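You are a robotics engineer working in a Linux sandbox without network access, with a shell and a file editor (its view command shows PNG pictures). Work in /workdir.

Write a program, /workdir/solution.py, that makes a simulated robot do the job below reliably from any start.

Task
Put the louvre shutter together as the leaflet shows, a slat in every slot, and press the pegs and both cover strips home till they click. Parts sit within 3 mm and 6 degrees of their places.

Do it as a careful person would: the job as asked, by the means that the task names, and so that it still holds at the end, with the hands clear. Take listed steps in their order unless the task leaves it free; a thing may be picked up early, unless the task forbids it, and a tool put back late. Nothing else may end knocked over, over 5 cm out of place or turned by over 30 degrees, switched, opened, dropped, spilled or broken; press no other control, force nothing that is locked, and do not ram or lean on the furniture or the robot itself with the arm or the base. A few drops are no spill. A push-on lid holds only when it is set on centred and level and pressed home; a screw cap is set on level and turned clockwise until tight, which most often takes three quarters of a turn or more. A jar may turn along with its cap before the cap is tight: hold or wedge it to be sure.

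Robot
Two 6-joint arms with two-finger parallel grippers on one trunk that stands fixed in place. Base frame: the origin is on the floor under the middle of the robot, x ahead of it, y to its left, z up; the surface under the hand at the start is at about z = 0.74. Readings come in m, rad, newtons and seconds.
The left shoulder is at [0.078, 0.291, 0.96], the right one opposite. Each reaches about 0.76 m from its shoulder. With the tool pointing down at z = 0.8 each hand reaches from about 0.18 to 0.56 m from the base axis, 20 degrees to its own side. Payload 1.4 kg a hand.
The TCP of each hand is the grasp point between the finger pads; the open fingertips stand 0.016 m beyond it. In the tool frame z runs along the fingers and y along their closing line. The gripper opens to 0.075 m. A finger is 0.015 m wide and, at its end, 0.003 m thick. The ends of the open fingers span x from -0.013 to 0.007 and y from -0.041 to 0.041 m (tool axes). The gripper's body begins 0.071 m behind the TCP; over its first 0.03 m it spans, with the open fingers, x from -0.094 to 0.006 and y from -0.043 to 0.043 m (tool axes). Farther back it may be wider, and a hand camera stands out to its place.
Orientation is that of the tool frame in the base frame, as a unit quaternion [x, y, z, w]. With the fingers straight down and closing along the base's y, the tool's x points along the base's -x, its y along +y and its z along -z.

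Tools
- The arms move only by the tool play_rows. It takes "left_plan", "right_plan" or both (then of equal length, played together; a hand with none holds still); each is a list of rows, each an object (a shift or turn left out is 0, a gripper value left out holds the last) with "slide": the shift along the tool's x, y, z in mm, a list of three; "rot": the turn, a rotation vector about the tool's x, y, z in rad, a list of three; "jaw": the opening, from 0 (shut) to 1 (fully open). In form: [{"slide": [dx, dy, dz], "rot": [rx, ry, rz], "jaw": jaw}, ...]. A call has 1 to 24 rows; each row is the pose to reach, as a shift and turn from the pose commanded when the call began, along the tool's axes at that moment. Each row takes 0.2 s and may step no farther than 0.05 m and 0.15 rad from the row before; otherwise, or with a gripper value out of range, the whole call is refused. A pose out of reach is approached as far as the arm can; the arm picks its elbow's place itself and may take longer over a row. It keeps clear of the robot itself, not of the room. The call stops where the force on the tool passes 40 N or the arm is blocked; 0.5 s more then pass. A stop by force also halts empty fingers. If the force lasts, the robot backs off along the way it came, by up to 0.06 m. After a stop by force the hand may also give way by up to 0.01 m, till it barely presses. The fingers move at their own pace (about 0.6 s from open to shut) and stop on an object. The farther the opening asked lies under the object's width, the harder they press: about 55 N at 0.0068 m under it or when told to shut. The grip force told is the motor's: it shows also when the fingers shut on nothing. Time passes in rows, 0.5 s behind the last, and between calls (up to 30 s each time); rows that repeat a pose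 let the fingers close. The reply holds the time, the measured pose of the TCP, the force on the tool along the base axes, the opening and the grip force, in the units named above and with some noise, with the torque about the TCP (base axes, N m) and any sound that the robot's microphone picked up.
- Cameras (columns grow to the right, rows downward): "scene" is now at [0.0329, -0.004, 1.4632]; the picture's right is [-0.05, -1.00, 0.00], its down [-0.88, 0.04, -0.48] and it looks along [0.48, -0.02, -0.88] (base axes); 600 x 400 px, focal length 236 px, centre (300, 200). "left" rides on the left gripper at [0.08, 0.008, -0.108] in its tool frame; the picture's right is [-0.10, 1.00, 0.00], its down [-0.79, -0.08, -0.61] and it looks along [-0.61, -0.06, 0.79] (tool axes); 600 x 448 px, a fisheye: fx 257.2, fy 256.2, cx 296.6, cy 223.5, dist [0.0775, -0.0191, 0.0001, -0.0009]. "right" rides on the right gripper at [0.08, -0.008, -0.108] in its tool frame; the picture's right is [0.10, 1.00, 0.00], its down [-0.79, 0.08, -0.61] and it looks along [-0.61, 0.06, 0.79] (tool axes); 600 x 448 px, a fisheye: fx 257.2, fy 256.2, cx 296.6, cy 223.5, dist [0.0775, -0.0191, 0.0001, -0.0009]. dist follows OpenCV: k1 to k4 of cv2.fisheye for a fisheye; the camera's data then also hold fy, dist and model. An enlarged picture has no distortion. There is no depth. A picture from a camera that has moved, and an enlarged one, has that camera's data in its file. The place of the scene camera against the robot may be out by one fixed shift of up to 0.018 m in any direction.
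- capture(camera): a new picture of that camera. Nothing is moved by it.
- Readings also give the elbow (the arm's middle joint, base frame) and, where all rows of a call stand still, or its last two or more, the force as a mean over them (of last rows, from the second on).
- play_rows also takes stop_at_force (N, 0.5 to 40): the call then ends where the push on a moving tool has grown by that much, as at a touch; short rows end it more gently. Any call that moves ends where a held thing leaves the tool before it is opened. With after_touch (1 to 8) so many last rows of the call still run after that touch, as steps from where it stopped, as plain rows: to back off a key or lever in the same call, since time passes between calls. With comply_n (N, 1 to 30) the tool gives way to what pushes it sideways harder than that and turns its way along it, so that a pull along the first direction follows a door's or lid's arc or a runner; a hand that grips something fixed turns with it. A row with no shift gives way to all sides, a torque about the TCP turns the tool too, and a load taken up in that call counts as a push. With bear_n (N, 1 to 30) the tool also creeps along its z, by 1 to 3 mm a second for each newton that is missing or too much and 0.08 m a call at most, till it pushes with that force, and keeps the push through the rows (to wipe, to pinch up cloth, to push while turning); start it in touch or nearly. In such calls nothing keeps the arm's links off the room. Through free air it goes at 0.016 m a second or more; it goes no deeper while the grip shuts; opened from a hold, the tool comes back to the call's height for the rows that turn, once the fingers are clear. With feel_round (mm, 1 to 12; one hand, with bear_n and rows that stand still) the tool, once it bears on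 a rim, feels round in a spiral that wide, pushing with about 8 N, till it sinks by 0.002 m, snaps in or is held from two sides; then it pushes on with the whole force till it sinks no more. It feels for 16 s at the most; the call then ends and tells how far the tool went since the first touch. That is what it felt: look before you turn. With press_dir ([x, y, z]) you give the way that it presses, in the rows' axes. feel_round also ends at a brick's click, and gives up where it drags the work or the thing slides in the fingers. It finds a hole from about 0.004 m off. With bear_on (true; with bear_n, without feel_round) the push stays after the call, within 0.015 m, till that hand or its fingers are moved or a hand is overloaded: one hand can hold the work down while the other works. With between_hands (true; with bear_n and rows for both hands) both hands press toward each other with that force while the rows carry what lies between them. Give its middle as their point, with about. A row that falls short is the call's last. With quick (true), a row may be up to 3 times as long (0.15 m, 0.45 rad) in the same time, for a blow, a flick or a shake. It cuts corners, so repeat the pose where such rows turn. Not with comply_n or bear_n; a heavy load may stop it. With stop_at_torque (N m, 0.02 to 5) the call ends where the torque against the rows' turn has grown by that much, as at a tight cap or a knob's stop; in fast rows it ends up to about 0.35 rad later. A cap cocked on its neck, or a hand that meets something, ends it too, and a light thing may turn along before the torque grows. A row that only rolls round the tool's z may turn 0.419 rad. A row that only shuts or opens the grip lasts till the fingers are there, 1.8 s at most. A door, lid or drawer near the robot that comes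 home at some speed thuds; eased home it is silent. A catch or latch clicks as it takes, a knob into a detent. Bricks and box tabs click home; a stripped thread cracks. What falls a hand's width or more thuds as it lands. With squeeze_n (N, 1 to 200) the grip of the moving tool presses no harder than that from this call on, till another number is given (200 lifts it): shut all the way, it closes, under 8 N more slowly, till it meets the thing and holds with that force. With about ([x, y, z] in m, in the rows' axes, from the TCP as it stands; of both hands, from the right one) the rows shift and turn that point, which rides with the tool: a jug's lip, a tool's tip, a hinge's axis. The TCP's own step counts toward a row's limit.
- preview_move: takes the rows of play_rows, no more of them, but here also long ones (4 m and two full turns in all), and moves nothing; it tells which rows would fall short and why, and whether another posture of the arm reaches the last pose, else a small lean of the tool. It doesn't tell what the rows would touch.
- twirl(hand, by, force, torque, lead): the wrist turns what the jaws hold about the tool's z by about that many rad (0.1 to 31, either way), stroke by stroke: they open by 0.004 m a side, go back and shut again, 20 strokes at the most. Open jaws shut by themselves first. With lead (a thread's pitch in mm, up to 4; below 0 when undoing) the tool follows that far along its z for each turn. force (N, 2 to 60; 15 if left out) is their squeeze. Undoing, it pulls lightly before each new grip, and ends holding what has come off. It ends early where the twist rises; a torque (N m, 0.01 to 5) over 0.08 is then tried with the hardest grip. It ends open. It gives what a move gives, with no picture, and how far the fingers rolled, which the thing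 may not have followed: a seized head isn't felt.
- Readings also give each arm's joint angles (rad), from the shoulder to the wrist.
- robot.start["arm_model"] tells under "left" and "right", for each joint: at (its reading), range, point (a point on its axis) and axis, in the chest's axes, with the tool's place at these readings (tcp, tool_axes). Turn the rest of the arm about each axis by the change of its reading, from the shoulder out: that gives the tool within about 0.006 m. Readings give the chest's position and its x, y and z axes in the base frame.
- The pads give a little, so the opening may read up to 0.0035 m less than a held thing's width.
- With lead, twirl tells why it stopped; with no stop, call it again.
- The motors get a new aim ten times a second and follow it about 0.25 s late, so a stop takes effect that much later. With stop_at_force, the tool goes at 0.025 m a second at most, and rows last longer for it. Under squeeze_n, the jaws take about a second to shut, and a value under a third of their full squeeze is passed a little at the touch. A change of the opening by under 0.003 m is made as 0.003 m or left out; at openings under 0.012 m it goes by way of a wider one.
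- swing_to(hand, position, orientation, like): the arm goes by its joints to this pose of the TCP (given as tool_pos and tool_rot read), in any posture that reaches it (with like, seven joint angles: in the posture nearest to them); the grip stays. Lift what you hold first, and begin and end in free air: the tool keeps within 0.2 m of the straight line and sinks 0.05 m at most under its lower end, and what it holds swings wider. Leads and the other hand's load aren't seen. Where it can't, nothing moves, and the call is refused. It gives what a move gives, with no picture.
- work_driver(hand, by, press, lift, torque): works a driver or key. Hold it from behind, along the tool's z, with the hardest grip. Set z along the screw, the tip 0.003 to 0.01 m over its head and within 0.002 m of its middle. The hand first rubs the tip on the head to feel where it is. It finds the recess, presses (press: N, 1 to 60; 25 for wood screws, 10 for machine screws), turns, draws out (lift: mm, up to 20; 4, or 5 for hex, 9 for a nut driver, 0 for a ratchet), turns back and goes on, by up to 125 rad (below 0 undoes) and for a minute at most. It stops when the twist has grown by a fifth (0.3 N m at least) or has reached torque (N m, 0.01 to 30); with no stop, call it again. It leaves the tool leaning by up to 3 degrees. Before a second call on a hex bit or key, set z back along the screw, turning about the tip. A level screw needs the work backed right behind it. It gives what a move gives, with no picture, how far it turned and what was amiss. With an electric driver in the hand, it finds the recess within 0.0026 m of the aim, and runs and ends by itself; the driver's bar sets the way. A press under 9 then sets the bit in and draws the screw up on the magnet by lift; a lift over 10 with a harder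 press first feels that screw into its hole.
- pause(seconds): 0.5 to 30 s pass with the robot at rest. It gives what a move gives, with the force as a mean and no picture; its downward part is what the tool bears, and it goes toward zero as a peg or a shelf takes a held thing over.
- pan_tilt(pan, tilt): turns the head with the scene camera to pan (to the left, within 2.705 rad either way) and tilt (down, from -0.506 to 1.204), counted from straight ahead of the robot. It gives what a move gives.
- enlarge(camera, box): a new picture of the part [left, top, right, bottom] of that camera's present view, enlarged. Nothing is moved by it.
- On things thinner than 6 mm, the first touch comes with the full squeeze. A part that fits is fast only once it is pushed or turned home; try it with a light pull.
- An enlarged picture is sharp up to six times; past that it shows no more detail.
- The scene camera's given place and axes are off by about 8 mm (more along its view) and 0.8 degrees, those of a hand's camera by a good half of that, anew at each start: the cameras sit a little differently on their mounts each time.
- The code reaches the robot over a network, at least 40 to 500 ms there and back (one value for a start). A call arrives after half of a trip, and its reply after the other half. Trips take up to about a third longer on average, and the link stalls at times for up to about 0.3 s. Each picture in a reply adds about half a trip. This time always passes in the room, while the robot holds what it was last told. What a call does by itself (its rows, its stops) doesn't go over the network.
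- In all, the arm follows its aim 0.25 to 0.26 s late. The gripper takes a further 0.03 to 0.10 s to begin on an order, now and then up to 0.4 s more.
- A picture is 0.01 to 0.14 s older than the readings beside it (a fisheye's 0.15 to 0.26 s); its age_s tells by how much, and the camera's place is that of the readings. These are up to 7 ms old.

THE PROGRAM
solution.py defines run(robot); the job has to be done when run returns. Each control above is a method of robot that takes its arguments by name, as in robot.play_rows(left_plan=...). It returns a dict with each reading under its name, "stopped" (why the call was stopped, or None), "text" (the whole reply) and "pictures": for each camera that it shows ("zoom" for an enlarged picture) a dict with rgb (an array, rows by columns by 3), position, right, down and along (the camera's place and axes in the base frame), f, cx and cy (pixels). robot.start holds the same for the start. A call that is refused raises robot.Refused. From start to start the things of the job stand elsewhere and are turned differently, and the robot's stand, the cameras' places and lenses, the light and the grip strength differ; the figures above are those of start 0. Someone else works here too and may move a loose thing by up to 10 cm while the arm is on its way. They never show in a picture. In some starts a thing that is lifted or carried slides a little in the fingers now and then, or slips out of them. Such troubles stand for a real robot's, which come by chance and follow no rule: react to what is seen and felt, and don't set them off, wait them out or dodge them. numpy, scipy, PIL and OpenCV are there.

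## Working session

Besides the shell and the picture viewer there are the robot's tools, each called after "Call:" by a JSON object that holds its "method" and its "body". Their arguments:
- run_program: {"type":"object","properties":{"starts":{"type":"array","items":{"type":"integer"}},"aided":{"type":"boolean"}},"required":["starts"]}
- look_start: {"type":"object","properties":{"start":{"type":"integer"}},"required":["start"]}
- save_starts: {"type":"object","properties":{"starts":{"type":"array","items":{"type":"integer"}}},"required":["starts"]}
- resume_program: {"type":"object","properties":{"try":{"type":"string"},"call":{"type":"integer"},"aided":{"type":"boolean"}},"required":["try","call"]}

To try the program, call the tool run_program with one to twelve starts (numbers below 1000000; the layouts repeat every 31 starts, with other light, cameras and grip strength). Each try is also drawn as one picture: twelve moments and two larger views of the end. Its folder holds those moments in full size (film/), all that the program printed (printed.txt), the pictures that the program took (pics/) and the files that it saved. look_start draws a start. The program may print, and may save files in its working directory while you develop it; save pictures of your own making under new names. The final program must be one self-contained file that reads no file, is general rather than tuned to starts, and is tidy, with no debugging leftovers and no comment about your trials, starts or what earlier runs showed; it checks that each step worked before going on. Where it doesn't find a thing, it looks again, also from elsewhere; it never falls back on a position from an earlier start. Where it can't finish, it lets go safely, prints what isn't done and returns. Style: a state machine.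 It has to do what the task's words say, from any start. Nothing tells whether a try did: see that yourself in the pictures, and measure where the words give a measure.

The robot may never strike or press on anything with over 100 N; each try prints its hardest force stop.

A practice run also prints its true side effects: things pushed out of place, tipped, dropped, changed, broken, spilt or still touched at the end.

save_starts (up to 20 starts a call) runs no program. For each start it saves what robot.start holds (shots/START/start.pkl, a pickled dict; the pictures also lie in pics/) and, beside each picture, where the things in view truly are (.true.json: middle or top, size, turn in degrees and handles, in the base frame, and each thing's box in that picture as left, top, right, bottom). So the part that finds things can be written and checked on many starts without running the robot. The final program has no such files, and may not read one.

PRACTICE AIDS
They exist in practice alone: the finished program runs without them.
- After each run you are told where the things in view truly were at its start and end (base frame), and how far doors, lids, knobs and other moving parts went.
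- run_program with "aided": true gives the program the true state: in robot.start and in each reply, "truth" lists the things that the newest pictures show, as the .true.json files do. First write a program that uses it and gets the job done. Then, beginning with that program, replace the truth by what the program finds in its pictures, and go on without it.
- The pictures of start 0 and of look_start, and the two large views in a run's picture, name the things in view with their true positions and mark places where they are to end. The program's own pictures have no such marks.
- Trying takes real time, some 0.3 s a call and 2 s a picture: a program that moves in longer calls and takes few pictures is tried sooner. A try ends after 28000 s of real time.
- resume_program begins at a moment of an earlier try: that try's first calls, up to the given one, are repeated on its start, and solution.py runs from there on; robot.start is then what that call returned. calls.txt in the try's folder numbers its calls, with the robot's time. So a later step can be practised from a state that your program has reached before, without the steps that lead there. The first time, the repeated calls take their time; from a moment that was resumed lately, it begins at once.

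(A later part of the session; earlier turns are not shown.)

```bash
cd /workdir; cat src/e_hand.py src/f_cell.py
```

```text
# ---------------------------------------------------------------- the hands

def tool_down(yaw, position, pitch=0.0):
    """Fingers down, the camera toward the robot at yaw 0; a pitch above 0 lifts the camera."""
    return flat(*position, yaw) @ DOWN @ turn(y=pitch)


class Hand:
    """An arm with its gripper and camera; it takes true poses and works against its joints' friction."""
    FINGERS, PALM, LINKS = {s: finger_shape(s) for s in (-1, 1)}, palm_shape(), link_shapes()
    FRICTION = np.array([4.9, 7.5, 2.6, 3.5, 4.0, 3.1]) * MM
    FLEX = np.array([0.216, 0.054, 0.012, 0.025, 0.127, 0.07])
    BACKLASH = np.array([2.1, 0, 0, 0, 0, 0]) * MM
    MOST_YIELD = 0.18

    def __init__(self, cell, name):
        self.cell, self.name, self.side = cell, name, SIDE[name]
        start = cell.robot.start
        self.aim = self.motors = self.motors_of(start)
        self.arm = ArmModel(cell.belief, self.side, self.aim)
        self.mount = inv(forward(self.side, self.aim)) @ camera_pose(start['pictures'][name])
        self.camera = Body(cell.belief, self.mount, np.array([5, 5, 5, 8, 8, 8]) * MM, self.arm)
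        self.view = View(start['pictures'][name], self.camera)
        self.lag, self.drag, self.backlash = np.zeros((3, 6))
        self.calibrated = self.adrift = False
        self.held = self.way_out = None
        self.rest = inverse(self.side, tool_down(0, (0.19, 0.3 * self.side, 1.0), -0.15))
        self.rest[0] = 0.0 if name == 'left' else -1.0
        self.read(start)

    def motors_of(self, reply):
        """The joint readings, refined by the finer reading of the tool's place."""
        q = np.delete(reply[self.name + '_joint angles'], 2)
        links = chain(self.side, q)
        J = joint_twists(self.side, links, links[-1][:3, 3])[:3]
        return q + J.T @ np.linalg.solve(J @ J.T + 0.01 * np.eye(3), reply[self.name + '_tool_pos'] - links[-1][:3, 3])

    def sense(self, motors):
        """The links stay behind their motors by backlash, and by flex under the motors' torque."""
        self.backlash = np.clip(self.backlash + 0.8 * (motors - self.motors), -self.BACKLASH, self.BACKLASH)
        self.motors = motors
        self.arm.read(motors - self.FLEX * (self.aim - motors) - self.backlash)

    def read(self, reply):
        self.sense(self.motors_of(reply))
        self.width, self.force = reply[self.name + '_grip_width'], np.array(reply[self.name + '_force'])

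    def tool(self):
        return self.arm.world()

    def span(self):
        """How thick the held part is between the pads."""
        return 2 * self.held.shape.half[np.abs(self.held.T[1, :3]).argmax()]

    def holds(self):
        return -3.5 * MM < self.width - self.span() < 2 * MM

    def doubt_grip(self, sigma):
        """Allows for the held part having moved between the pads."""
        self.held.doubt(sigma, squared(inv(self.held.T) @ shift(z=8 * MM)))

    def solids(self):
        """Shapes and poses of everything on this arm that can hide something."""
        T, pad = self.tool(), (self.span() if self.held else self.width) / 2
        return ([(shape, T @ shift(y=s * pad)) for s, shape in self.FINGERS.items()]
                + [(self.PALM, T)] + [(shape, self.arm.links[i]) for i, shape in self.LINKS.items()])

    def spheres(self, T, q, opening):
        """Centres (N, spheres, 3) and radii of spheres round the hand and the arm, for N poses."""
        local = SPHERES[:, :3] + np.multiply.outer(np.broadcast_to(opening, len(T)), np.outer(SPHERES[:, 4], EY) / 2)
        hand = local @ T[:, :3, :3].transpose(0, 2, 1) + T[:, None, :3, 3]
        q = q + self.arm.bias(self.arm.load)
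        out = np.stack([np.cos(q[:, 0]), -self.side * np.sin(q[:, 0]), 0 * q[:, 0]], -1)
        upper, fore = (out * np.sin(a)[:, None] + EZ * np.cos(a)[:, None]
                       for a in (q[:, 1], q[:, 1] + q[:, 2] - FOREARM_BEND))
        elbow = arm_base(self.side) + 0.02 * out + UPPER_ARM * upper
        arm = np.stack([elbow - 0.09 * upper] + [elbow + FOREARM * fore * k / 3 for k in range(4)], 1)
        return np.concatenate([hand, apply(self.arm.seat(), arm)], 1), np.r_[SPHERES[:, 3], [0.062] * 5]

    def bulk(self, T=None):
        """Centres and radii of spheres that the other arm has to keep out of, now or at another pose."""
        T = self.tool() if T is None else T
        centres, radii = self.spheres(T[None], self.arm.rough_joints(T[None]), self.width)
        load = apply(T @ self.held.T, self.held.shape.hull()) if self.held else np.zeros((0, 3))
        return np.vstack([centres[0], load]), np.r_[radii + self.cell.arms_apart, [15 * MM] * len(load)]

    def would_see(self, T, points):
        """The share of some points that the camera has in view, above the gripper, at tool poses (..., 4, 4)."""
        cameras = T @ self.mount
        pixels = self.view.lens((points - cameras[..., None, :3, 3]) @ cameras[..., :3, :3])
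        return (self.view.shows(pixels, 30) & (pixels[..., 1] < 0.68 * self.view.size[1])).mean(-1)

    def play(self, aims, jaw=None, step=35 * MM, hold=1, **options):
        """Runs the motors' aim through joint angles; tells whether it got through unstopped."""
        path = []
        for a, b in zip([self.aim] + list(aims), aims):
            for count in itertools.count(1):
                part = [a + (b - a) * i / count for i in range(count + 1)]
                poses = [forward(self.side, q) for q in part]
                moves = np.array([twist(A, B) for A, B in zip(poses, poses[1:])])
                if norm(moves[:, :3]).max() <= step and norm(moves[:, 3:]).max() <= min(0.14, 8 * step):
                    break
            path += part[1:]
        jaw_row = 2 * len(path) // 3
        path += path[-1:] * hold
        for first in range(0, len(path), 24):
            part, origin = path[first:first + 24], forward(self.side, self.aim)
            moves = [twist(origin, forward(self.side, q)) for q in part]
            rows = [{'slide': (d[:3] / MM).tolist(), 'rot': d[3:].tolist()} for d in moves]
            if jaw is not None and first <= jaw_row < first + 24:
                rows[jaw_row - first]['jaw'] = float(np.clip(jaw / OPENING, 0, 1))
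            reply = self.cell.call('play_rows', **{self.name + '_plan': rows}, **options)
            ended = bool(reply['stopped']) or 'out of reach' in reply['text']
            self.aim = self.aim_shown(reply) if ended else part[-1]
            self.adrift |= ended
            for hand in self.cell.hands:
                hand.read(reply)
            if ended:
                return False
        return True

    def aim_shown(self, reply):
        """Where the motors aim after a call that ended early, by their readings and the force they bear."""
        motors, force = self.motors_of(reply), np.array(reply[self.name + '_force'])
        return motors + self.lag + (self.give(-force) if norm(force) > 4 else self.give(self.weight() * EZ))

    def weight(self):
        return self.held.weight if self.held else 0.0

    def give(self, force):
        """How far the soft joints yield to a force on the tool."""
        return force @ joint_twists(self.side, self.arm.links, self.tool()[:3, 3])[:3] / STIFFNESS * (1 + self.FLEX)

    def drive(self, goals, force=0 * EZ, **how):
        """Goes through joint readings, aiming ahead for friction and load, and beyond for a push."""
        if self.adrift and norm(self.force) < 4:
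            self.aim = self.arm.q + self.lag + self.give(self.weight() * EZ) + self.FRICTION * self.drag
            self.adrift = False
        give, aims = self.give(force + self.weight() * EZ), []
        give *= self.MOST_YIELD / max(np.abs(give).max(), self.MOST_YIELD)
        for goal, last in zip(goals, [self.arm.q] + goals):
            self.drag = np.clip(self.drag + (goal - last) / 0.001, -1, 1)
            aims.append(goal + self.lag + give + self.FRICTION * self.drag)
        return self.play(aims, **how)

    def go(self, goals, learn=0.85, **how):
        """Goes through joint readings in the open, and learns how far the joints stay behind there."""
        if not self.drive(goals, **how):
            raise Setback(f'the {self.name} hand was stopped on its way')
        behind = (goals[-1] - self.arm.q) * (np.abs(self.drag) > 0.9)
        self.lag = np.clip(self.lag + learn * behind, -0.05, 0.05)
        self.adrift |= learn > 0 and np.abs(behind).max() > 0.06

    def straight(self, poses, pace):
        """Joint readings along straight lines through some poses."""
        goals = []
        for A, B in zip([self.tool()] + list(poses), poses):
            d = twist(A, B)
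            count = int(np.ceil(max(norm(d[:3]) / pace, norm(d[3:]) / 0.1, 1)))
            goals += [self.arm.joints_for(between(A, B, (i + 1) / count)) for i in range(count)]
        return goals

    def line(self, *poses, pace=10 * MM, learn=0.5, **how):
        self.go(self.straight(poses, pace), learn, step=pace + 6 * MM, **how)

    def push(self, T, force):
        """Aims so far beyond a pose that the soft joints push with that force when held there."""
        return self.drive([self.arm.joints_for(T)], force, step=8 * MM)

    def relax(self):
        """Takes the push off."""
        self.drag = np.zeros(6)
        self.drive([self.arm.q], step=15 * MM)

    def grip(self, opening):
        return self.play([self.aim], jaw=opening, hold=2)


# ---------------------------------------------------------------- the robot and what it sees

PALE = {'stile', 'rail', 'slat', 'strip'}


class Part(Body):
    """A part of the kit or a stand; `seat` is its place in the shutter once it has been put there."""

    def __init__(self, belief, name, shape, grasps=None):
        super().__init__(belief, np.eye(4), np.zeros(6), None, shape, name)
        self.grasps, self.found, self.seat, self.origin = grasps, False, None, None
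        self.weight, self.bulky = 8 * shape.half.prod() * 5000, shape.half.min() > 10 * MM

    def known(self):
        return self.found and self.bearer().found

    def bearer(self):
        """The part on the bench or in a hand that this one rides on, or else itself."""
        return self.parent.bearer() if isinstance(self.parent, Part) else self

    def place(self, parent, T, sigma):
        """Sets its pose in the room, and lets it ride on a parent from now on."""
        self.put(parent, T if parent is None else inv(parent.world()) @ T, sigma)

    def shoved(self, sigma):
        """Allows for its having moved along and about the room's axes."""
        self.doubt(sigma, pose(self.world()[:3, :3].T))


class Seat:
    """A place in the shutter: a pose on a host stile, the way in, and how far the part goes along it."""

    def __init__(self, name, host, local, way, depth, mouths=()):
        self.name, self.host, self.local, self.way, self.depth = name, host, local, np.array(way), depth * MM
        self.mouths, self.part, self.turn = np.array(mouths), None, np.eye(4)
        self.done, self.snaps, self.presses, self.mends = False, 0, 0, 0

    def fill(self, part):
        self.part, part.seat = part, self

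    def vacate(self):
        self.part.seat = self.part = None
        self.done, self.snaps, self.presses, self.mends = False, 0, 0, 0

    def direction(self):
        return self.host.world()[:3, :3] @ self.way

    def outside(self, distance):
        """The shift, in the seat's own axes, of a part that still has that far to go."""
        return shift(*-distance * self.way @ self.local[:3, :3])


class Kit:
    """The parts, the stands that they come in, and the seats in the order of the leaflet.

    `drawn` tells how far the slat rack has been drawn toward the robot.
    """
    IN_HOLDER, IN_RACK, ON_TRESTLE = np.array([(0.4, 0.4, 0.3, 15, 15, 0), (1.5, 0.5, 0.2, 20, 2, 8),
                                               (1.5, 1.5, 1, 2, 2, 10)]) * MM
    PLAY = {'rail': np.array([0.4, 0.5, 0, 0, 0, 7]) * MM, 'stile': np.array([0, 1, 0, 0, 0, 6]) * MM}

    def __init__(self, belief):
        def parts(count, name, shape, grasps, *details):
            grasps = grasps(shape, *details)
            return [Part(belief, name, shape, grasps) for _ in range(count)]

        places = (0, -30, 30, -60, 60, -90, 90, -120, 120)
        self.stiles = [parts(1, 'stile', stile_shape(side), bar_grasps, places, False)[0] for side in (1, -1)]
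        self.rails = parts(2, 'rail', rail_shape(), bar_grasps, (0, -20, 20, -40, 40), True)
        self.pegs = parts(4, 'peg', peg_shape(), peg_grasps)
        self.slats = parts(9, 'slat', slat_shape(), slat_grasps)
        self.strips = parts(2, 'strip', strip_shape(), strip_grasps)
        self.holder = parts(1, 'peg holder', stand_shape((68, 20, 11), solid=True), bar_grasps, (0,), False)[0]
        self.rack = Part(belief, 'slat rack', stand_shape((52, 160, 12)))
        self.trestle = Part(belief, 'strip rack', stand_shape((56, 46, 8)))
        self.stock(self.holder, self.pegs, (32, 0, 0), 14.5, self.IN_HOLDER)
        self.stock(self.rack, self.slats, (0, 33, 0), 16, self.IN_RACK)
        self.stock(self.trestle, self.strips, (0, 57, 0), 13, self.ON_TRESTLE)
        self.bars, self.drawn = self.stiles + self.rails, 0.0
        self.pieces = self.bars + self.pegs + self.slats + self.strips
        self.parts = self.pieces + [self.holder, self.rack, self.trestle]
        first, second = self.stiles
        across, slant = turn(z=np.pi / 2), turn(y=SLOT_SLANT)
        self.seats = [Seat('stile', first, np.eye(4), -EZ, 0)]
        ends = (RAIL_X, -RAIL_X)
        self.seats += [Seat('rail', first, shift(x, -STILE_Y) @ across, EY, 26, [(x, 0, 0)]) for x in ends]
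        self.seats += [Seat('stile', first, shift(y=-2 * STILE_Y), EY, 26, [(x, -2 * STILE_Y, 0) for x in ends])]
        self.seats += [Seat('peg', stile, shift(x, side * (PEG_Y - STILE_Y), 8 * MM), -EZ, 28.5)
                       for x in ends for stile, side in ((first, 1), (second, -1))]
        self.seats += [Seat('slat', first, shift(x, -STILE_Y, 16 * MM) @ slant @ shift(z=-19.33 * MM) @ across,
                            -slant[:3, 2], 38) for x in SLOT_X]
        self.seats += [Seat('strip', stile, shift(0, side * (PIN_Y - STILE_Y), 21 * MM), -EZ, 10)
                       for stile, side in ((first, 1), (second, -1))]
        self.frame_seats, self.peg_seats, self.slat_seats = self.seats[:4], self.seats[4:8], self.seats[8:17]

    @staticmethod
    def stock(stand, parts, pitch, height, sigma):
        """Sets parts in a row on their stand; pitch and height are in mm."""
        for k, part in enumerate(parts):
            place = np.array(pitch) * (k - (len(parts) - 1) / 2) + height * EZ
            part.put(stand, shift(*place * MM), sigma)
            part.found, part.origin = True, (stand, part.T)

    def carried_by(self, parent):
        return [part for part in self.parts if part.parent is parent]

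    def lose(self, part):
        """Notes that a part has to be searched for; the frame's bars are only ever lost together."""
        if part.seat and part not in self.bars:
            part.seat.vacate()
        if not part.seat:
            part.place(None, part.world(), on_plane(4 * MM, 0.03))
            part.found = False

    def shove(self, share=1.0):
        """Allows for a push having moved the frame, set it askew, or opened joints that have no pegs yet."""
        first, second = self.stiles
        first.doubt(share * SHOVED)
        riders = [part for part in self.carried_by(first) if part.name not in ('peg', 'strip')]
        for part in riders:
            if part.name in self.PLAY and not all(seat.snaps for seat in self.peg_seats):
                part.doubt(share * self.PLAY[part.name])
        if second in riders:
            moves = {part: (PEG_Y, 0, 0, 0, 0, 1) for part in riders} | {second: (2 * PEG_Y, 0, 0, 0, 0, 0)}
            first.belief.loosen({part: 0.012 * share * np.array(move) for part, move in moves.items()})

    def racking(self):
        """How far the second stile is shifted along the first."""
        return twist(self.stiles[0].world(), self.stiles[1].world())[0]

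    def planned(self, seat):
        """A seat's pose on the first stile, in a true frame."""
        return seat.local if seat.host is self.stiles[0] else self.seats[3].local @ seat.local

    def seat_pose(self, seat, square=True):
        """Where a part belongs, given the frame as it truly lies; the second stile may follow askew rails."""
        T = seat.host.world() @ seat.local
        if seat is self.frame_seats[3] and not square:
            tips = [apply(inv(T) @ rail.world(), [(s * 86 * MM, 0, 0) for s in (-1, 1)]) for rail in self.rails]
            return T @ shift(np.mean([ends[ends[:, 1].argmin(), 0] for ends in tips]))
        if seat in self.slat_seats:
            other = self.stiles[1].world() @ shift(y=2 * STILE_Y) @ seat.local
            return pose(rot((0, 0, self.racking() / (2 * STILE_Y))) @ T[:3, :3], (T + other)[:3, 3] / 2)
        return T

    def to_go(self, seat, part):
        """How far the hindmost end of a part still has to go into a seat."""
        span = {'stile': RAIL_X, 'slat': 60 * MM, 'strip': PIN_X}.get(part.name, 0)
        ends = apply(part.world(), [(s * span, 0, 0) for s in (-1, 1)])
        return ((self.seat_pose(seat)[:3, 3] - ends) @ seat.direction()).max()

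    def skew(self, seat, part):
        """How far a bar in a seat is turned on the bench from where it belongs."""
        return abs(twist(self.seat_pose(seat) @ seat.turn, part.world())[5])

    def suiting(self, seat):
        if seat.name == 'stile':
            return [self.stiles[seat is not self.seats[0]]]
        return [part for part in self.parts if part.name == seat.name]

    def layout(self, *without):
        return {part: part.world() for part in self.parts if part.known() and part not in without}


class Cell:
    """The link to the robot, with the belief about its arms, its cameras and the parts."""

    def __init__(self, robot):
        self.robot, self.belief, self.snaps, self.arms_apart = robot, Belief(), 0, 38 * MM
        self.left, self.right = self.hands = [Hand(self, name) for name in SIDE]
        self.kit = Kit(self.belief)
        self.head = self.overview = None

    def other(self, hand):
        return self.left if hand is self.right else self.right

    def call(self, control, **arguments):
        reply = getattr(self.robot, control)(**arguments)
        self.snaps += len(re.findall('snap|click', str(reply.get('heard'))))
        if 'meet the other arm' in reply['text']:
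            self.arms_apart = min(self.arms_apart + 12 * MM, 65 * MM)
        return reply

    def picture(self, camera, box=None):
        if box is None:
            return self.robot.capture(camera=camera)['pictures'][camera]
        return self.robot.enlarge(camera=camera, box=[int(v) for v in box])['pictures']['zoom']

    def hand_view(self, hand, points=None):
        """The whole picture of a hand's camera, or one enlarged round some points."""
        box = None
        if points is not None:
            pixels = hand.view.project(points)
            span = np.clip(np.ptp(pixels, axis=0).max(), 120, 320)
            low = np.clip((pixels.min(0) + pixels.max(0) - span) / 2, 0, hand.view.size - span)
            box = np.r_[low, low + span]
        picture = self.picture(hand.name, box)
        q = inverse(hand.side, camera_pose(picture) @ inv(hand.mount))
        if np.abs(q - hand.motors).max() < 0.02:
            hand.sense(q)
        return View(picture, hand.camera)

    def scene_view(self, points=None):
        """The whole scene picture, or one enlarged round some points."""
        if points is None:
            picture = self.picture('scene')
            if self.head is None:
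                mount = Body(self.belief, flat(*picture['position'], 0), np.array([0, 0, 12, 14, 14, 0]) * MM)
                self.head = Body(self.belief, inv(mount.T) @ camera_pose(picture), np.zeros(6), mount)
            self.overview = View(picture, self.head)
            return self.overview
        pixels, size = self.overview.project(points), self.overview.size
        span = size * np.clip((np.ptp(pixels, axis=0) / size).max(), 1 / 6, 1)
        low = np.clip((pixels.min(0) + pixels.max(0) - span) / 2, 0, size - span)
        return View(self.picture('scene', np.r_[low, low + span]), self.head)

    def fit(self, view, body):
        """Fits a body to a picture, leaving out edges that are hidden or lie before wood of the same shade."""
        others = [(part.shape, T, -0.3 * MM, {'slat'} != {body.name, part.name} <= PALE)
                  for part, T in self.kit.layout(body).items()]
        for hand in self.hands:
            margin = 6 * MM if view.camera is not hand.camera else 0.2 * MM if body is hand.held else 0.7 * MM
            others += [(shape, T, margin, False) for shape, T in hand.solids()]
        return Fit(view, body, others).solve()

    def fit_wider(self, view, fit, add_doubt):
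        """Tries a poor fit again with more doubt, which is kept only if it explains the picture far better."""
        cov = self.belief.cov.copy()
        add_doubt()
        wider = self.fit(view, fit.body)
        SEEN.append(f'wider{fit.score:.2f}>{wider.score:.2f}')  #dbg
        if wider.score > max(fit.score + 0.15, 0.7):
            return wider
        self.belief.cov = cov
        return fit

    def see(self, view, body, least=None):
        """Looks for a part near where it is believed to be; tells whether it is there, or None if that is unclear."""
        fit, least = self.fit(view, body), least or (0.45 if body.name == 'slat' else 0.55)
        if fit.count >= 30 and fit.score < 0.6 and body.bearer().parent is None:
            fit = self.fit_wider(view, fit, lambda: body.bearer().shoved(SHOVED))
        SEEN.append(f'{body.name}:{fit.score:.2f}/{fit.count}/{norm(fit.offset[:3]) * 1e3:.1f}')  #dbg
        if fit.score >= least:
            fit.accept()
        return fit.score >= least or (None if fit.count < 30 or fit.score > 0.3 else False)

    def find_fingers(self, hand):
        """Finds how the hand's camera sits, from the outline of the open fingers."""
        jaws = Body(self.belief, np.eye(4), np.zeros(6), hand.arm, open_jaws_shape())
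        fit = Fit(self.hand_view(hand, apply(hand.tool(), 1.15 * jaws.shape.edges[:, 0])), jaws, []).solve()
        if fit.score > 0.4:
            fit.accept()
        return fit.score > 0.4
```

```bash
cd /workdir; cat src/h_plan.py
```

```text
# ---------------------------------------------------------------- planning

TRUNK = [(shift(0.03, 0, 0.818), np.array([0.14, 0.38, 0.048]))] + [
    (shift(0.06, 0.3 * side, 0.9), np.array([0.065, 0.065, 0.05])) for side in (-1, 1)]
LOW_THINGS = TABLE + 50 * MM
FRAME_BOX = shift(y=-STILE_Y - 15 * MM), np.array([160, 118, 16]) * MM
UNFINISHED = 100
SHUT, ALL_ROUND = 0.0, np.arange(16) * np.pi / 8


def lattice(xs, ys, yaws):
    return np.array([flat(x, y, BAR_Z, yaw) for x, y, yaw in itertools.product(xs, ys, yaws)])


def spread(poses, points):
    """Points (P, 3) placed by many poses (N, 4, 4)."""
    return points @ poses[:, :3, :3].transpose(0, 2, 1) + poses[:, None, :3, 3]


def raised(q, rise, fold=0.0):
    """Joint angles with the upper arm swung back, the elbow folded, and the tool's lean kept."""
    higher = q + rise * np.array([0, -1, fold, 1 - fold, 0, 0])
    return np.clip(higher, np.minimum(q, JOINT_MIN + 0.08), np.maximum(q, JOINT_MAX - 0.08))


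# A hand takes a part with a grasp, and uses a skill to bring it to a target pose, which may be that of a seat.
Move = collections.namedtuple('Move', 'cost skill hand part grasp target seat', defaults=[None])


def dearer(move, cost):
    return move._replace(cost=move.cost + cost)


def cheapest(moves):
    return min((move for move in moves if move and np.isfinite(move.cost)), key=lambda move: move.cost, default=None)


class Planner:
    """Rates poses by the room that the joints and the hand have there, and chooses moves by that.

    A layout maps parts to their poses. The margin is room that is asked for beyond the usual.
    """

    def __init__(self, cell, bench):
        self.cell, self.kit, self.bench, self.margin = cell, cell.kit, bench, 0.0
        self.buffers = lattice(np.arange(bench.front + 0.02, 0.62, 0.025), np.arange(-0.5, 0.2, 0.025),
                               np.arange(24) * np.pi / 12)

    def leniently(self, plan, *arguments, margins=(0, -4 * MM, -8 * MM)):
        """What a planning method finds with the widest of some margins."""
        for self.margin in margins:
            found = plan(*arguments)
            if found:
                break
        print('MARGIN', mm(self.margin), bool(found)) if self.margin != margins[0] else None  #dbg
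        self.margin = 0.0
        return found

    def gaps(self, points, layout, avoid=None):
        """How far points are from everything on and round the bench, and from some spheres."""
        at, z = cells(points), points[..., 2]
        gap = np.minimum(np.hypot(self.bench.to_low[at], np.maximum(z - LOW_THINGS, 0)), self.bench.to_tall[at])
        gap = np.minimum(gap, z - TABLE)
        for T, half in TRUNK + [(T, part.shape.half) for part, T in layout.items()]:
            gap = np.minimum(gap, box_distance(points, T, half))
        if avoid is not None:
            gap = np.minimum(gap, (norm(points[..., None, :] - avoid[0]) - avoid[1]).min(-1))
        return gap

    def clearance(self, hand, T, q, opening, layout, touched=(), avoid=None):
        """The least gap round an arm at N poses; its fingers may be at the touched parts."""
        centres, radii = hand.spheres(T, q, opening)
        body = radii > 2 * MM
        gap = self.gaps(centres, {part: U for part, U in layout.items() if part not in touched}, avoid)
        gap -= radii + self.margin * body
        for part in set(touched) & set(layout):
            gap[:, body] = np.minimum(gap[:, body], box_distance(centres[:, body], layout[part], part.shape.half)
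                                      - radii[body] + 4 * MM)
        return gap.min(-1)

    def route(self, hand, goal):
        """The lowest way through joint angles to a goal that keeps clear of everything."""
        start, layout, part = hand.arm.q, self.kit.layout(hand.held), hand.held
        avoid, best = self.cell.other(hand).bulk(), []
        for rise, fold in ((0, 0), (0.15, 0), (0.3, 0.3), (0.5, 0.6), (0.7, 1.2)):
            stops = [raised(start, rise, fold), raised(goal, rise, fold), goal][0 if rise else 2:]
            q = np.vstack([np.linspace(a, b, 12) for a, b in zip([start] + stops, stops)])
            T = np.array([hand.arm.pose_at(angles) for angles in q])
            gap = self.clearance(hand, T, q, hand.width, layout, avoid=avoid)
            if part:
                gap = np.minimum(gap, self.gaps(spread(T @ part.T, part.shape.hull()), layout, avoid).min(-1))
            ends = np.minimum(norm(T[:, :3, 3] - T[0, :3, 3]) / 5 + min(gap[0], 0),
                              norm(T[:, :3, 3] - T[-1, :3, 3]) / 5 + min(gap[-1], 0))
            best.append(((gap - np.minimum(ends, 22 * MM)).min(), stops))
            if best[-1][0] >= 0:
                break
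        print('route', np.round([b[0] for b in best], 3)) if best[-1][0] < 0 else None  #dbg
        return max(best, key=lambda route: route[0])[1]

    def rate(self, hand, T, away, least, layout=None, opening=SHUT, **more):
        """The cost of tool poses (..., 4, 4), each with a second pose that the tool also has to reach."""
        q, least = hand.arm.rough_joints(T), least + 4 * self.margin
        room = np.minimum(leeway(q), leeway(hand.arm.rough_joints(away)) + 0.03)
        cost = np.where(room > least, 0.15 / np.maximum(room, least), np.inf)
        fine = np.isfinite(cost)
        if layout is not None and fine.any():
            gap = self.clearance(hand, T[fine], q[fine], np.broadcast_to(opening, fine.shape)[fine], layout, **more)
            cost[fine] += np.where(gap > 0, 3 * MM / (np.abs(gap) + 2 * MM), np.inf)
        return cost

    def taking(self, hand, part, T, layout=None):
        """Costs (..., turns, grasps) of taking a part at poses (..., 4, 4)."""
        grasps = part.grasps
        tools = T[..., None, None, :, :] @ grasps.turns[:, None] @ grasps.taken
        return grasps.cost + self.rate(hand, tools, shift(z=30 * MM) @ tools, 0.1, layout, grasps.opening,
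                                       touched=[part])

    def placing(self, hand, part, T, seat=None, layout=None, held=None):
        """Costs (..., turns, grasps) of bringing a part to poses (..., 4, 4) on the bench or in a seat."""
        grasps, free = part.grasps, seat is None or not seat.depth
        held = grasps.held if held is None else held
        tools = T[..., None, None, :, :] @ grasps.turns[:, None] @ held
        away = shift(z=30 * MM) @ T if free else T @ seat.outside(seat.depth + 10 * MM)
        away = away[..., None, None, :, :] @ grasps.turns[:, None] @ held
        touched = [] if part.bulky else [p for p in layout or () if p.seat]
        cost = self.rate(hand, tools, away, 0.11 if free else 0.13, layout, 2 * part.shape.half[1] + 12 * MM,
                         touched=touched)
        if seat in self.kit.frame_seats[1:3]:
            ready = seat.local @ seat.outside(seat.depth) @ grasps.turns[:, None] @ held
            cost += 1.5 * (1 - hand.would_see(ready, seat.mouths))
        return cost

    def transfer(self, part, layout, target, seat=None):
        """The best move of a part to a pose, if there is one."""
        rest, moves = {p: T for p, T in layout.items() if p is not part}, []
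        if part in self.kit.bars and self.crowding(part, target, seat, rest):
            return None
        for hand in self.cell.hands:
            first = self.taking(hand, part, layout[part], layout)
            if np.isinf(first).all():
                continue
            last = self.placing(hand, part, target, seat, rest)
            costs = first + last.min(0)
            grasp, end = part.grasps.pick(costs), part.grasps.turns[last[:, costs.min(0).argmin()].argmin()]
            move = Move(costs.min(), 'insert' if seat and seat.depth else 'lay', hand, part, grasp, target @ end, seat)
            if seat in self.kit.frame_seats[1:] and np.isfinite(move.cost):
                bulks = [hand.bulk(target @ seat.outside(out) @ end @ grasp.held) for out in (0, seat.depth)]
                move = dearer(move, min(self.bracing(self.cell.other(hand), seat, rest, bulks)[0], 4) - 1)
            moves.append(move)
        return cheapest(moves)

    def going_on(self, hand, layout, site, seat):
        """The move that brings a held part to a seat just as it is held, if there is one."""
        part, target = hand.held, site @ self.kit.planned(seat)
        costs = self.placing(hand, part, target, seat, layout, inv(part.T)[None])[:, 0]
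        return cheapest([Move(costs.min(), 'insert', hand, part, None, target @ part.grasps.turns[costs.argmin()], seat)])

    def fingering(self, hand, T, spots, costs, layout, avoid=None, watched=None, yaws=ALL_ROUND):
        """The cost and the pose of shut fingers on the best of some spots (N, 4, 4) of a part at pose T."""
        leans = np.array([0, -0.25, -0.5, -0.65, 0.2])
        local = spots[:, None, None] @ [[turn(z=yaw) @ tip_grasp(0, 0, pitch) for pitch in leans] for yaw in yaws]
        cost = self.rate(hand, T @ local, shift(z=30 * MM) @ T @ local, 0.11, layout,
                         touched=[part for part in layout if part.seat], avoid=avoid)
        cost += costs[:, None, None] + 3 * leans ** 2
        if watched is not None:
            cost += 0.6 * (1 - hand.would_see(local, watched))
        return cost.min(), local.reshape(-1, 4, 4)[cost.argmin()]

    def bracing(self, hand, seat, layout, bulks):
        """Where a hand can hold the first stile down while the other, with those bulks, fills a seat."""
        xs = np.array([-115, -85, -55, -25, 0, 25, 55, 85, 115]) * MM
        toward = np.sign(seat.local[0, 3])
        xs = xs[xs * toward > -60 * MM]
        avoid = np.vstack([bulk[0] for bulk in bulks]), np.concatenate([bulk[1] for bulk in bulks])
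        return self.fingering(hand, layout[seat.host], np.array([shift(x, 5 * MM, 16 * MM) for x in xs]),
                              (6 if toward else 12) * np.abs(xs - 0.05 * toward), layout, avoid, seat.mouths)

    def tamping(self, part, x):
        """The move in which shut fingers press on a part, at some place along it."""
        spot, moves = shift(x, 0, part.shape.half[2]), []
        for hand in self.cell.hands:
            cost, local = self.fingering(hand, part.world(), spot[None], np.zeros(1), self.kit.layout(),
                                         yaws=(0, np.pi) if part.name == 'slat' else ALL_ROUND)
            moves.append(Move(cost, 'tamp', hand, part, Grasp(None, local, None, SHUT, 0), None, part.seat))
        return cheapest(moves)

    def squaring(self):
        """The move in which a hand takes a stile by one of its pegs, to slide it along."""
        layout, moves = self.kit.layout(), []
        for hand, seat in itertools.product(self.cell.hands, self.kit.peg_seats):
            costs = self.taking(hand, seat.part, layout[seat.part], layout)
            moves.append(Move(costs.min(), 'square', hand, seat.part, seat.part.grasps.pick(costs), None, seat))
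        return cheapest(moves)

    def crowding(self, part, target, seat, layout):
        """The loose bars that lie where a bar is to go, or in its way there."""
        poses = [target, target @ seat.outside(seat.depth + 8 * MM)] if seat else [target]
        points = spread(np.array(poses), part.shape.rim())
        return [p for p in self.kit.bars if p in layout and not p.seat
                and box_distance(points, layout[p], p.shape.half).min() < 8 * MM]

    def floor_room(self, points, layout):
        """How far flat things, given as points (N, P, 3), are from all else and from the bench's edge."""
        gap = self.bench.room[cells(points)].min(-1)
        for part, T in layout.items():
            near = gap > 0
            gap[near] = np.minimum(gap[near], box_distance(points[near], T, part.shape.half).min(-1))
        return gap

    def set_aside(self, part, layout, site, far):
        """The best move of a bar to a free spot from which it can later be brought to its seat."""
        seat = next(seat for seat in self.kit.frame_seats if part in self.kit.suiting(seat) and not seat.part)
        rest = {p: T for p, T in layout.items() if p is not part}
        points = spread(self.buffers, part.shape.rim())
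        room = np.min([self.floor_room(points, rest), self.lane_room(points, far),
                       box_distance(points, site @ FRAME_BOX[0], FRAME_BOX[1]).min(-1)], 0)
        spots, room = self.buffers[room > 14 * MM], room[room > 14 * MM]
        if seat is self.kit.frame_seats[-1] and all(rail.seat for rail in self.kit.rails):
            on_rails = [site @ shift(0, y * MM, 32 * MM) for y in (-55, -80, -105)]
            spots, room = np.concatenate([spots, on_rails]), np.r_[room, [14 * MM] * 3]
        there = onward = np.inf
        for hand in self.cell.hands:
            first = self.taking(hand, part, layout[part], layout).min(0)
            last = self.placing(hand, part, site @ seat.local, seat).min(0)
            there = np.minimum(there, self.spot_costs(hand, part, spots, part.grasps.held, first))
            onward = np.minimum(onward, self.spot_costs(hand, part, spots, part.grasps.taken, last + part.grasps.cost))
        cost, moves = there + np.minimum(onward, 12) + 0.015 / room, []
        for k in np.argsort(cost)[:8]:
            move = self.transfer(part, layout, spots[k]) if np.isfinite(cost[k]) else None
            moves.append(move and dearer(move, min(onward[k], 12) + 0.015 / room[k]))
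        return cheapest(moves)

    def spot_costs(self, hand, part, spots, tools, costs):
        """For many spots, the cost of the best of the few cheapest grasps, by reach alone."""
        few = np.argsort(costs + np.abs(part.grasps.roll))[:60]
        poses = spots[:, None, None] @ part.grasps.turns[:, None] @ tools[few]
        return (self.rate(hand, poses, shift(z=30 * MM) @ poses, 0.13) + costs[few]).min((1, 2))

    def delivery(self, layout, site, seat):
        target = site @ self.kit.planned(seat)
        return cheapest([self.transfer(part, layout, target, seat) for part in self.kit.suiting(seat)
                         if part in layout and not part.seat])

    def is_far(self, bar, T):
        """Whether no hand can take a bar without rolling it far over."""
        easy = np.abs(bar.grasps.roll) < 0.3
        return min((self.taking(hand, bar, T) - bar.grasps.cost)[:, easy].min() for hand in self.cell.hands) > 1.35

    def far_bars(self, layout):
        """The loose bars that are far, with their poses turned so that y points away from the robot."""
        return {bar: layout[bar] @ turn(z=np.pi * (layout[bar][0, 1] < 0)) for bar in self.kit.bars
                if bar in layout and not bar.seat and self.is_far(bar, layout[bar])}

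    def lane_room(self, points, far):
        """How far flat things, given as points (N, P, 3), are from the lanes along which far bars are drawn in."""
        return np.min([np.ones(len(points))] + [
            box_distance(points, T @ shift(y=-0.06), bar.shape.half + (0, 0.06, 0)).min(-1) for bar, T in far.items()], 0)

    def raking(self, bar, T, layout, slant):
        """The move in which the back of a finger draws a far bar toward the robot, as far as there is room."""
        stops = np.array([T @ shift(slant * way, -way) for way in np.arange(12) * 10 * MM])
        room = self.floor_room(spread(stops, bar.shape.rim()), {p: U for p, U in layout.items() if p is not bar})
        room[0], near = 1, next((k for k, U in enumerate(stops) if not self.is_far(bar, U)), len(stops))
        stops = stops[np.minimum.accumulate(room) > 16 * MM][:near + 4]
        ways = np.array(list(itertools.product((0.55, 0.7, 0.85, 1.0, 1.1), (0, -0.2, 0.2), (0, np.pi))))
        local = np.array([shift(0, 18 * MM, 16 * MM) @ turn(x=roll) @ shift(y=4 * MM) @ turn(z=flip) @ DOWN
                          @ turn(y=pitch) for roll, pitch, flip in ways])
        moves = []
        for hand in self.cell.hands:
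            costs = 2 * ways[:, 0] + 3 * ways[:, 1] ** 2 + np.maximum.accumulate([
                self.rate(hand, U @ local, shift(z=30 * MM) @ U @ local, 0.1, {**layout, bar: U}, touched=[bar])
                for U in stops])
            for k in range(3, len(stops)):
                grasp = Grasp(None, inv(layout[bar]) @ T @ local[costs[k].argmin()], None, SHUT, 0)
                moves.append(Move(costs[k].min() + 0.4 * (near + 3 - k) + abs(slant), 'rake', hand, bar, grasp,
                                  stops[k] @ inv(T) @ layout[bar]))
        return cheapest(moves)

    def step_forward(self, layout, site, seat):
        """Far bars are drawn in as soon as may be, as the frame could come to lie in their way."""
        rakes = [self.raking(bar, T, layout, slant) for bar, T in self.far_bars(layout).items()
                 for slant in (0, -0.25, 0.25)]
        return cheapest(rakes) or self.delivery(layout, site, seat)

    def bar_move(self, layout, site, seat):
        """The move that fills a seat of the frame, or else one that clears the way or brings a bar nearer."""
        move = self.step_forward(layout, site, seat)
        if move and (move.cost < 6 or not move.seat):
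            return move
        loose, far = [part for part in self.kit.bars if part in layout and not part.seat], self.far_bars(layout)
        wanted = [part for part in loose if part in self.kit.suiting(seat)]
        crowd = self.crowding(self.kit.suiting(seat)[0], site @ seat.local, seat, layout)
        rims = {part: apply(layout[part], part.shape.rim()) for part in loose if part not in wanted + list(far)}
        in_lanes = [part for part, rim in rims.items() if self.lane_room(rim[None], far) < 10 * MM]
        inside = [part for part, rim in rims.items()
                  if box_distance(rim, site @ FRAME_BOX[0], FRAME_BOX[1]).min() < 10 * MM]
        groups = [wanted] if move else [[p for p in crowd if [p] != wanted], wanted, in_lanes or inside, loose]
        for group, progress in zip(groups, (not move, False, True, False)):
            options = []
            for option in filter(None, (self.set_aside(part, layout, site, far) for part in group)):
                after = self.step_forward({**layout, option.part: option.target}, site, seat)
                if (after and (not move or option.cost + 1 < move.cost)) or progress:
                    options.append(option)
            if options:
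                return cheapest(options)
        return move

    def drawing(self, layout, slats):
        """Slides the rack nearer if the last of its slats is out of reach, and back once that is needless."""
        T = layout[self.kit.rack]
        way = -T[:3, 1] * np.sign(T[0, 1])

        def reach(distance):
            return min(self.taking(hand, slats[-1], shift(*distance * way) @ layout[slats[-1]]).min()
                       for hand in self.cell.hands)

        if reach(0) > 1.65:
            distance = next((d for d in np.arange(25, 200, 10) * MM if reach(d - 10 * MM) < 1.1), 0)
        else:
            distance = -self.kit.drawn * (self.kit.drawn > 25 * MM and reach(-self.kit.drawn) < 1.3)
        moves = []
        for hand, slat in itertools.product(self.cell.hands, slats if distance else ()):
            target = shift(*distance * way) @ layout[slat]
            costs = self.taking(hand, slat, layout[slat], layout) + self.taking(hand, slat, target)
            moves.append(Move(costs.min(), 'draw', hand, slat, slat.grasps.pick(costs), target))
        return cheapest(moves)

    def slat_move(self, layout, site, seat):
        """The slats are taken from the rack's far end, so that the near ones are left to slide it by."""
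        slats = sorted(self.kit.carried_by(self.kit.rack), key=lambda slat: layout[slat][0, 3])
        moves = (self.transfer(slat, layout, site @ seat.local, seat) for slat in reversed(slats))
        return slats and self.drawing(layout, slats) or next(filter(None, moves), None)

    def next_move(self, layout, site, seat):
        choose = {'stile': self.bar_move, 'rail': self.bar_move, 'slat': self.slat_move}.get(seat.name, self.delivery)
        return choose(layout, site, seat)

    def rehearse(self, layout, site):
        """The cost of building the shutter at a site."""
        layout, cost = dict(layout), 0.0
        seats = [seat for seat in self.kit.seats if seat not in self.kit.slat_seats[1:-1]]
        for _ in range(len(seats) + 8):
            choose = self.bar_move if seats and seats[0] in self.kit.frame_seats else self.delivery
            move = seats and choose(layout, site, seats[0])
            if not move:
                break
            layout[move.part], cost = move.target, cost + move.cost + 0.5
            if move.seat:
                seats.pop(0).fill(move.part)
        for seat in self.kit.seats:
            if seat.part:
                seat.vacate()
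        return cost + (UNFINISHED + 5 * len(seats) if seats else 0)

    def site_costs(self, sites, layout):
        """By reach alone, the cost of the outermost seats of each kind at many sites."""
        total = np.zeros(len(sites))
        for number in (16, 8, 18, 17, 4, 5, 6, 7, 0, 1, 2, 3):
            seat, fine = self.kit.seats[number], np.isfinite(total)
            part, cost = self.kit.suiting(seat)[0], np.full(fine.sum(), np.inf)
            for hand in self.cell.hands:
                first = part.grasps.cost
                if part not in self.kit.bars:
                    first = np.min([self.taking(hand, p, layout[p]).min(0) for p in self.kit.suiting(seat)], 0)
                few = np.isfinite(first) & ((part.grasps.roll == 0) | (part not in self.kit.bars))
                if few.any():
                    last = self.placing(hand, part, sites[fine] @ self.kit.planned(seat), seat,
                                        held=part.grasps.held[few])
                    cost = np.minimum(cost, (last + first[few]).min((1, 2)))
            total[fine] += cost
        return total

    def best_site(self, layout, step):
        """The cost and the pose of the first stile at which the whole shutter is easiest to build."""
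        sites = lattice(np.arange(self.bench.front + 0.09, 0.6, step), np.arange(-0.3, 0.2, step),
                        np.arange(0, 2 * np.pi, 11 * step)) @ shift(y=STILE_Y)
        area = np.array([(x, y, 0) for x in np.linspace(-155, 155, 12) for y in np.linspace(-200, 18, 9)]) * MM
        room = self.floor_room(spread(sites, area), {p: T for p, T in layout.items() if p not in self.kit.bars})
        sites, room = sites[room > 10 * MM], room[room > 10 * MM]
        cost, tried = self.site_costs(sites, layout) + 0.03 / room, [(np.inf, None)]
        while np.isfinite(cost).any() and (len(tried) < 6 or (len(tried) < 10 and min(tried)[0] > UNFINISHED)):
            k = cost.argmin()
            tried.append((cost[k] + self.rehearse(layout, sites[k]), k))
            print('site', np.round((sites[k] @ shift(y=-STILE_Y))[:2, 3], 3), round(np.degrees(yaw_of(sites[k]))), round(room[k], 3), round(cost[k], 1), round(tried[-1][0], 1))  #dbg
            cost[norm((sites - sites[k]).reshape(-1, 16) * np.tile((0.1, 0.1, 0, 1), 4)) < 3 * step] = np.inf
        return min(tried)[0], sites[min(tried)[1]]

    def choose_site(self):
        """The site, if there is one, and on a crowded bench the move that makes room by shifting the peg holder."""
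        layout, holder = self.kit.layout(), self.kit.holder
        plans = [(*self.best_site(layout, 16 * MM), None)]
        stock = [holder] + self.kit.carried_by(holder)
        rest = {p: T for p, T in layout.items() if p not in stock}
        for way in np.array([(0, 0), (0, -35), (-25, -25), (-35, 0)])[:1 if holder.origin else None] * MM:
            moved = {p: shift(*way) @ layout[p] for p in stock}
            move = self.transfer(holder, {**rest, holder: layout[holder]}, moved[holder]) if way.any() else None
            free = move and self.floor_room(apply(moved[holder], holder.shape.rim())[None], rest) > 8 * MM
            if min(plan[0] for plan in plans) > 0.7 * UNFINISHED and (free or not way.any()):
                cost, site = self.best_site({**rest, **moved}, 10 * MM)
                plans.append((cost + 8 * way.any(), site, move))
        cost, site, move = min(plans, key=lambda plan: plan[0])
        print('SITE', [round(plan[0]) for plan in plans])  #dbg
        return (site, move) if cost < UNFINISHED or (np.isfinite(cost) and self.margin < 0) else None
```

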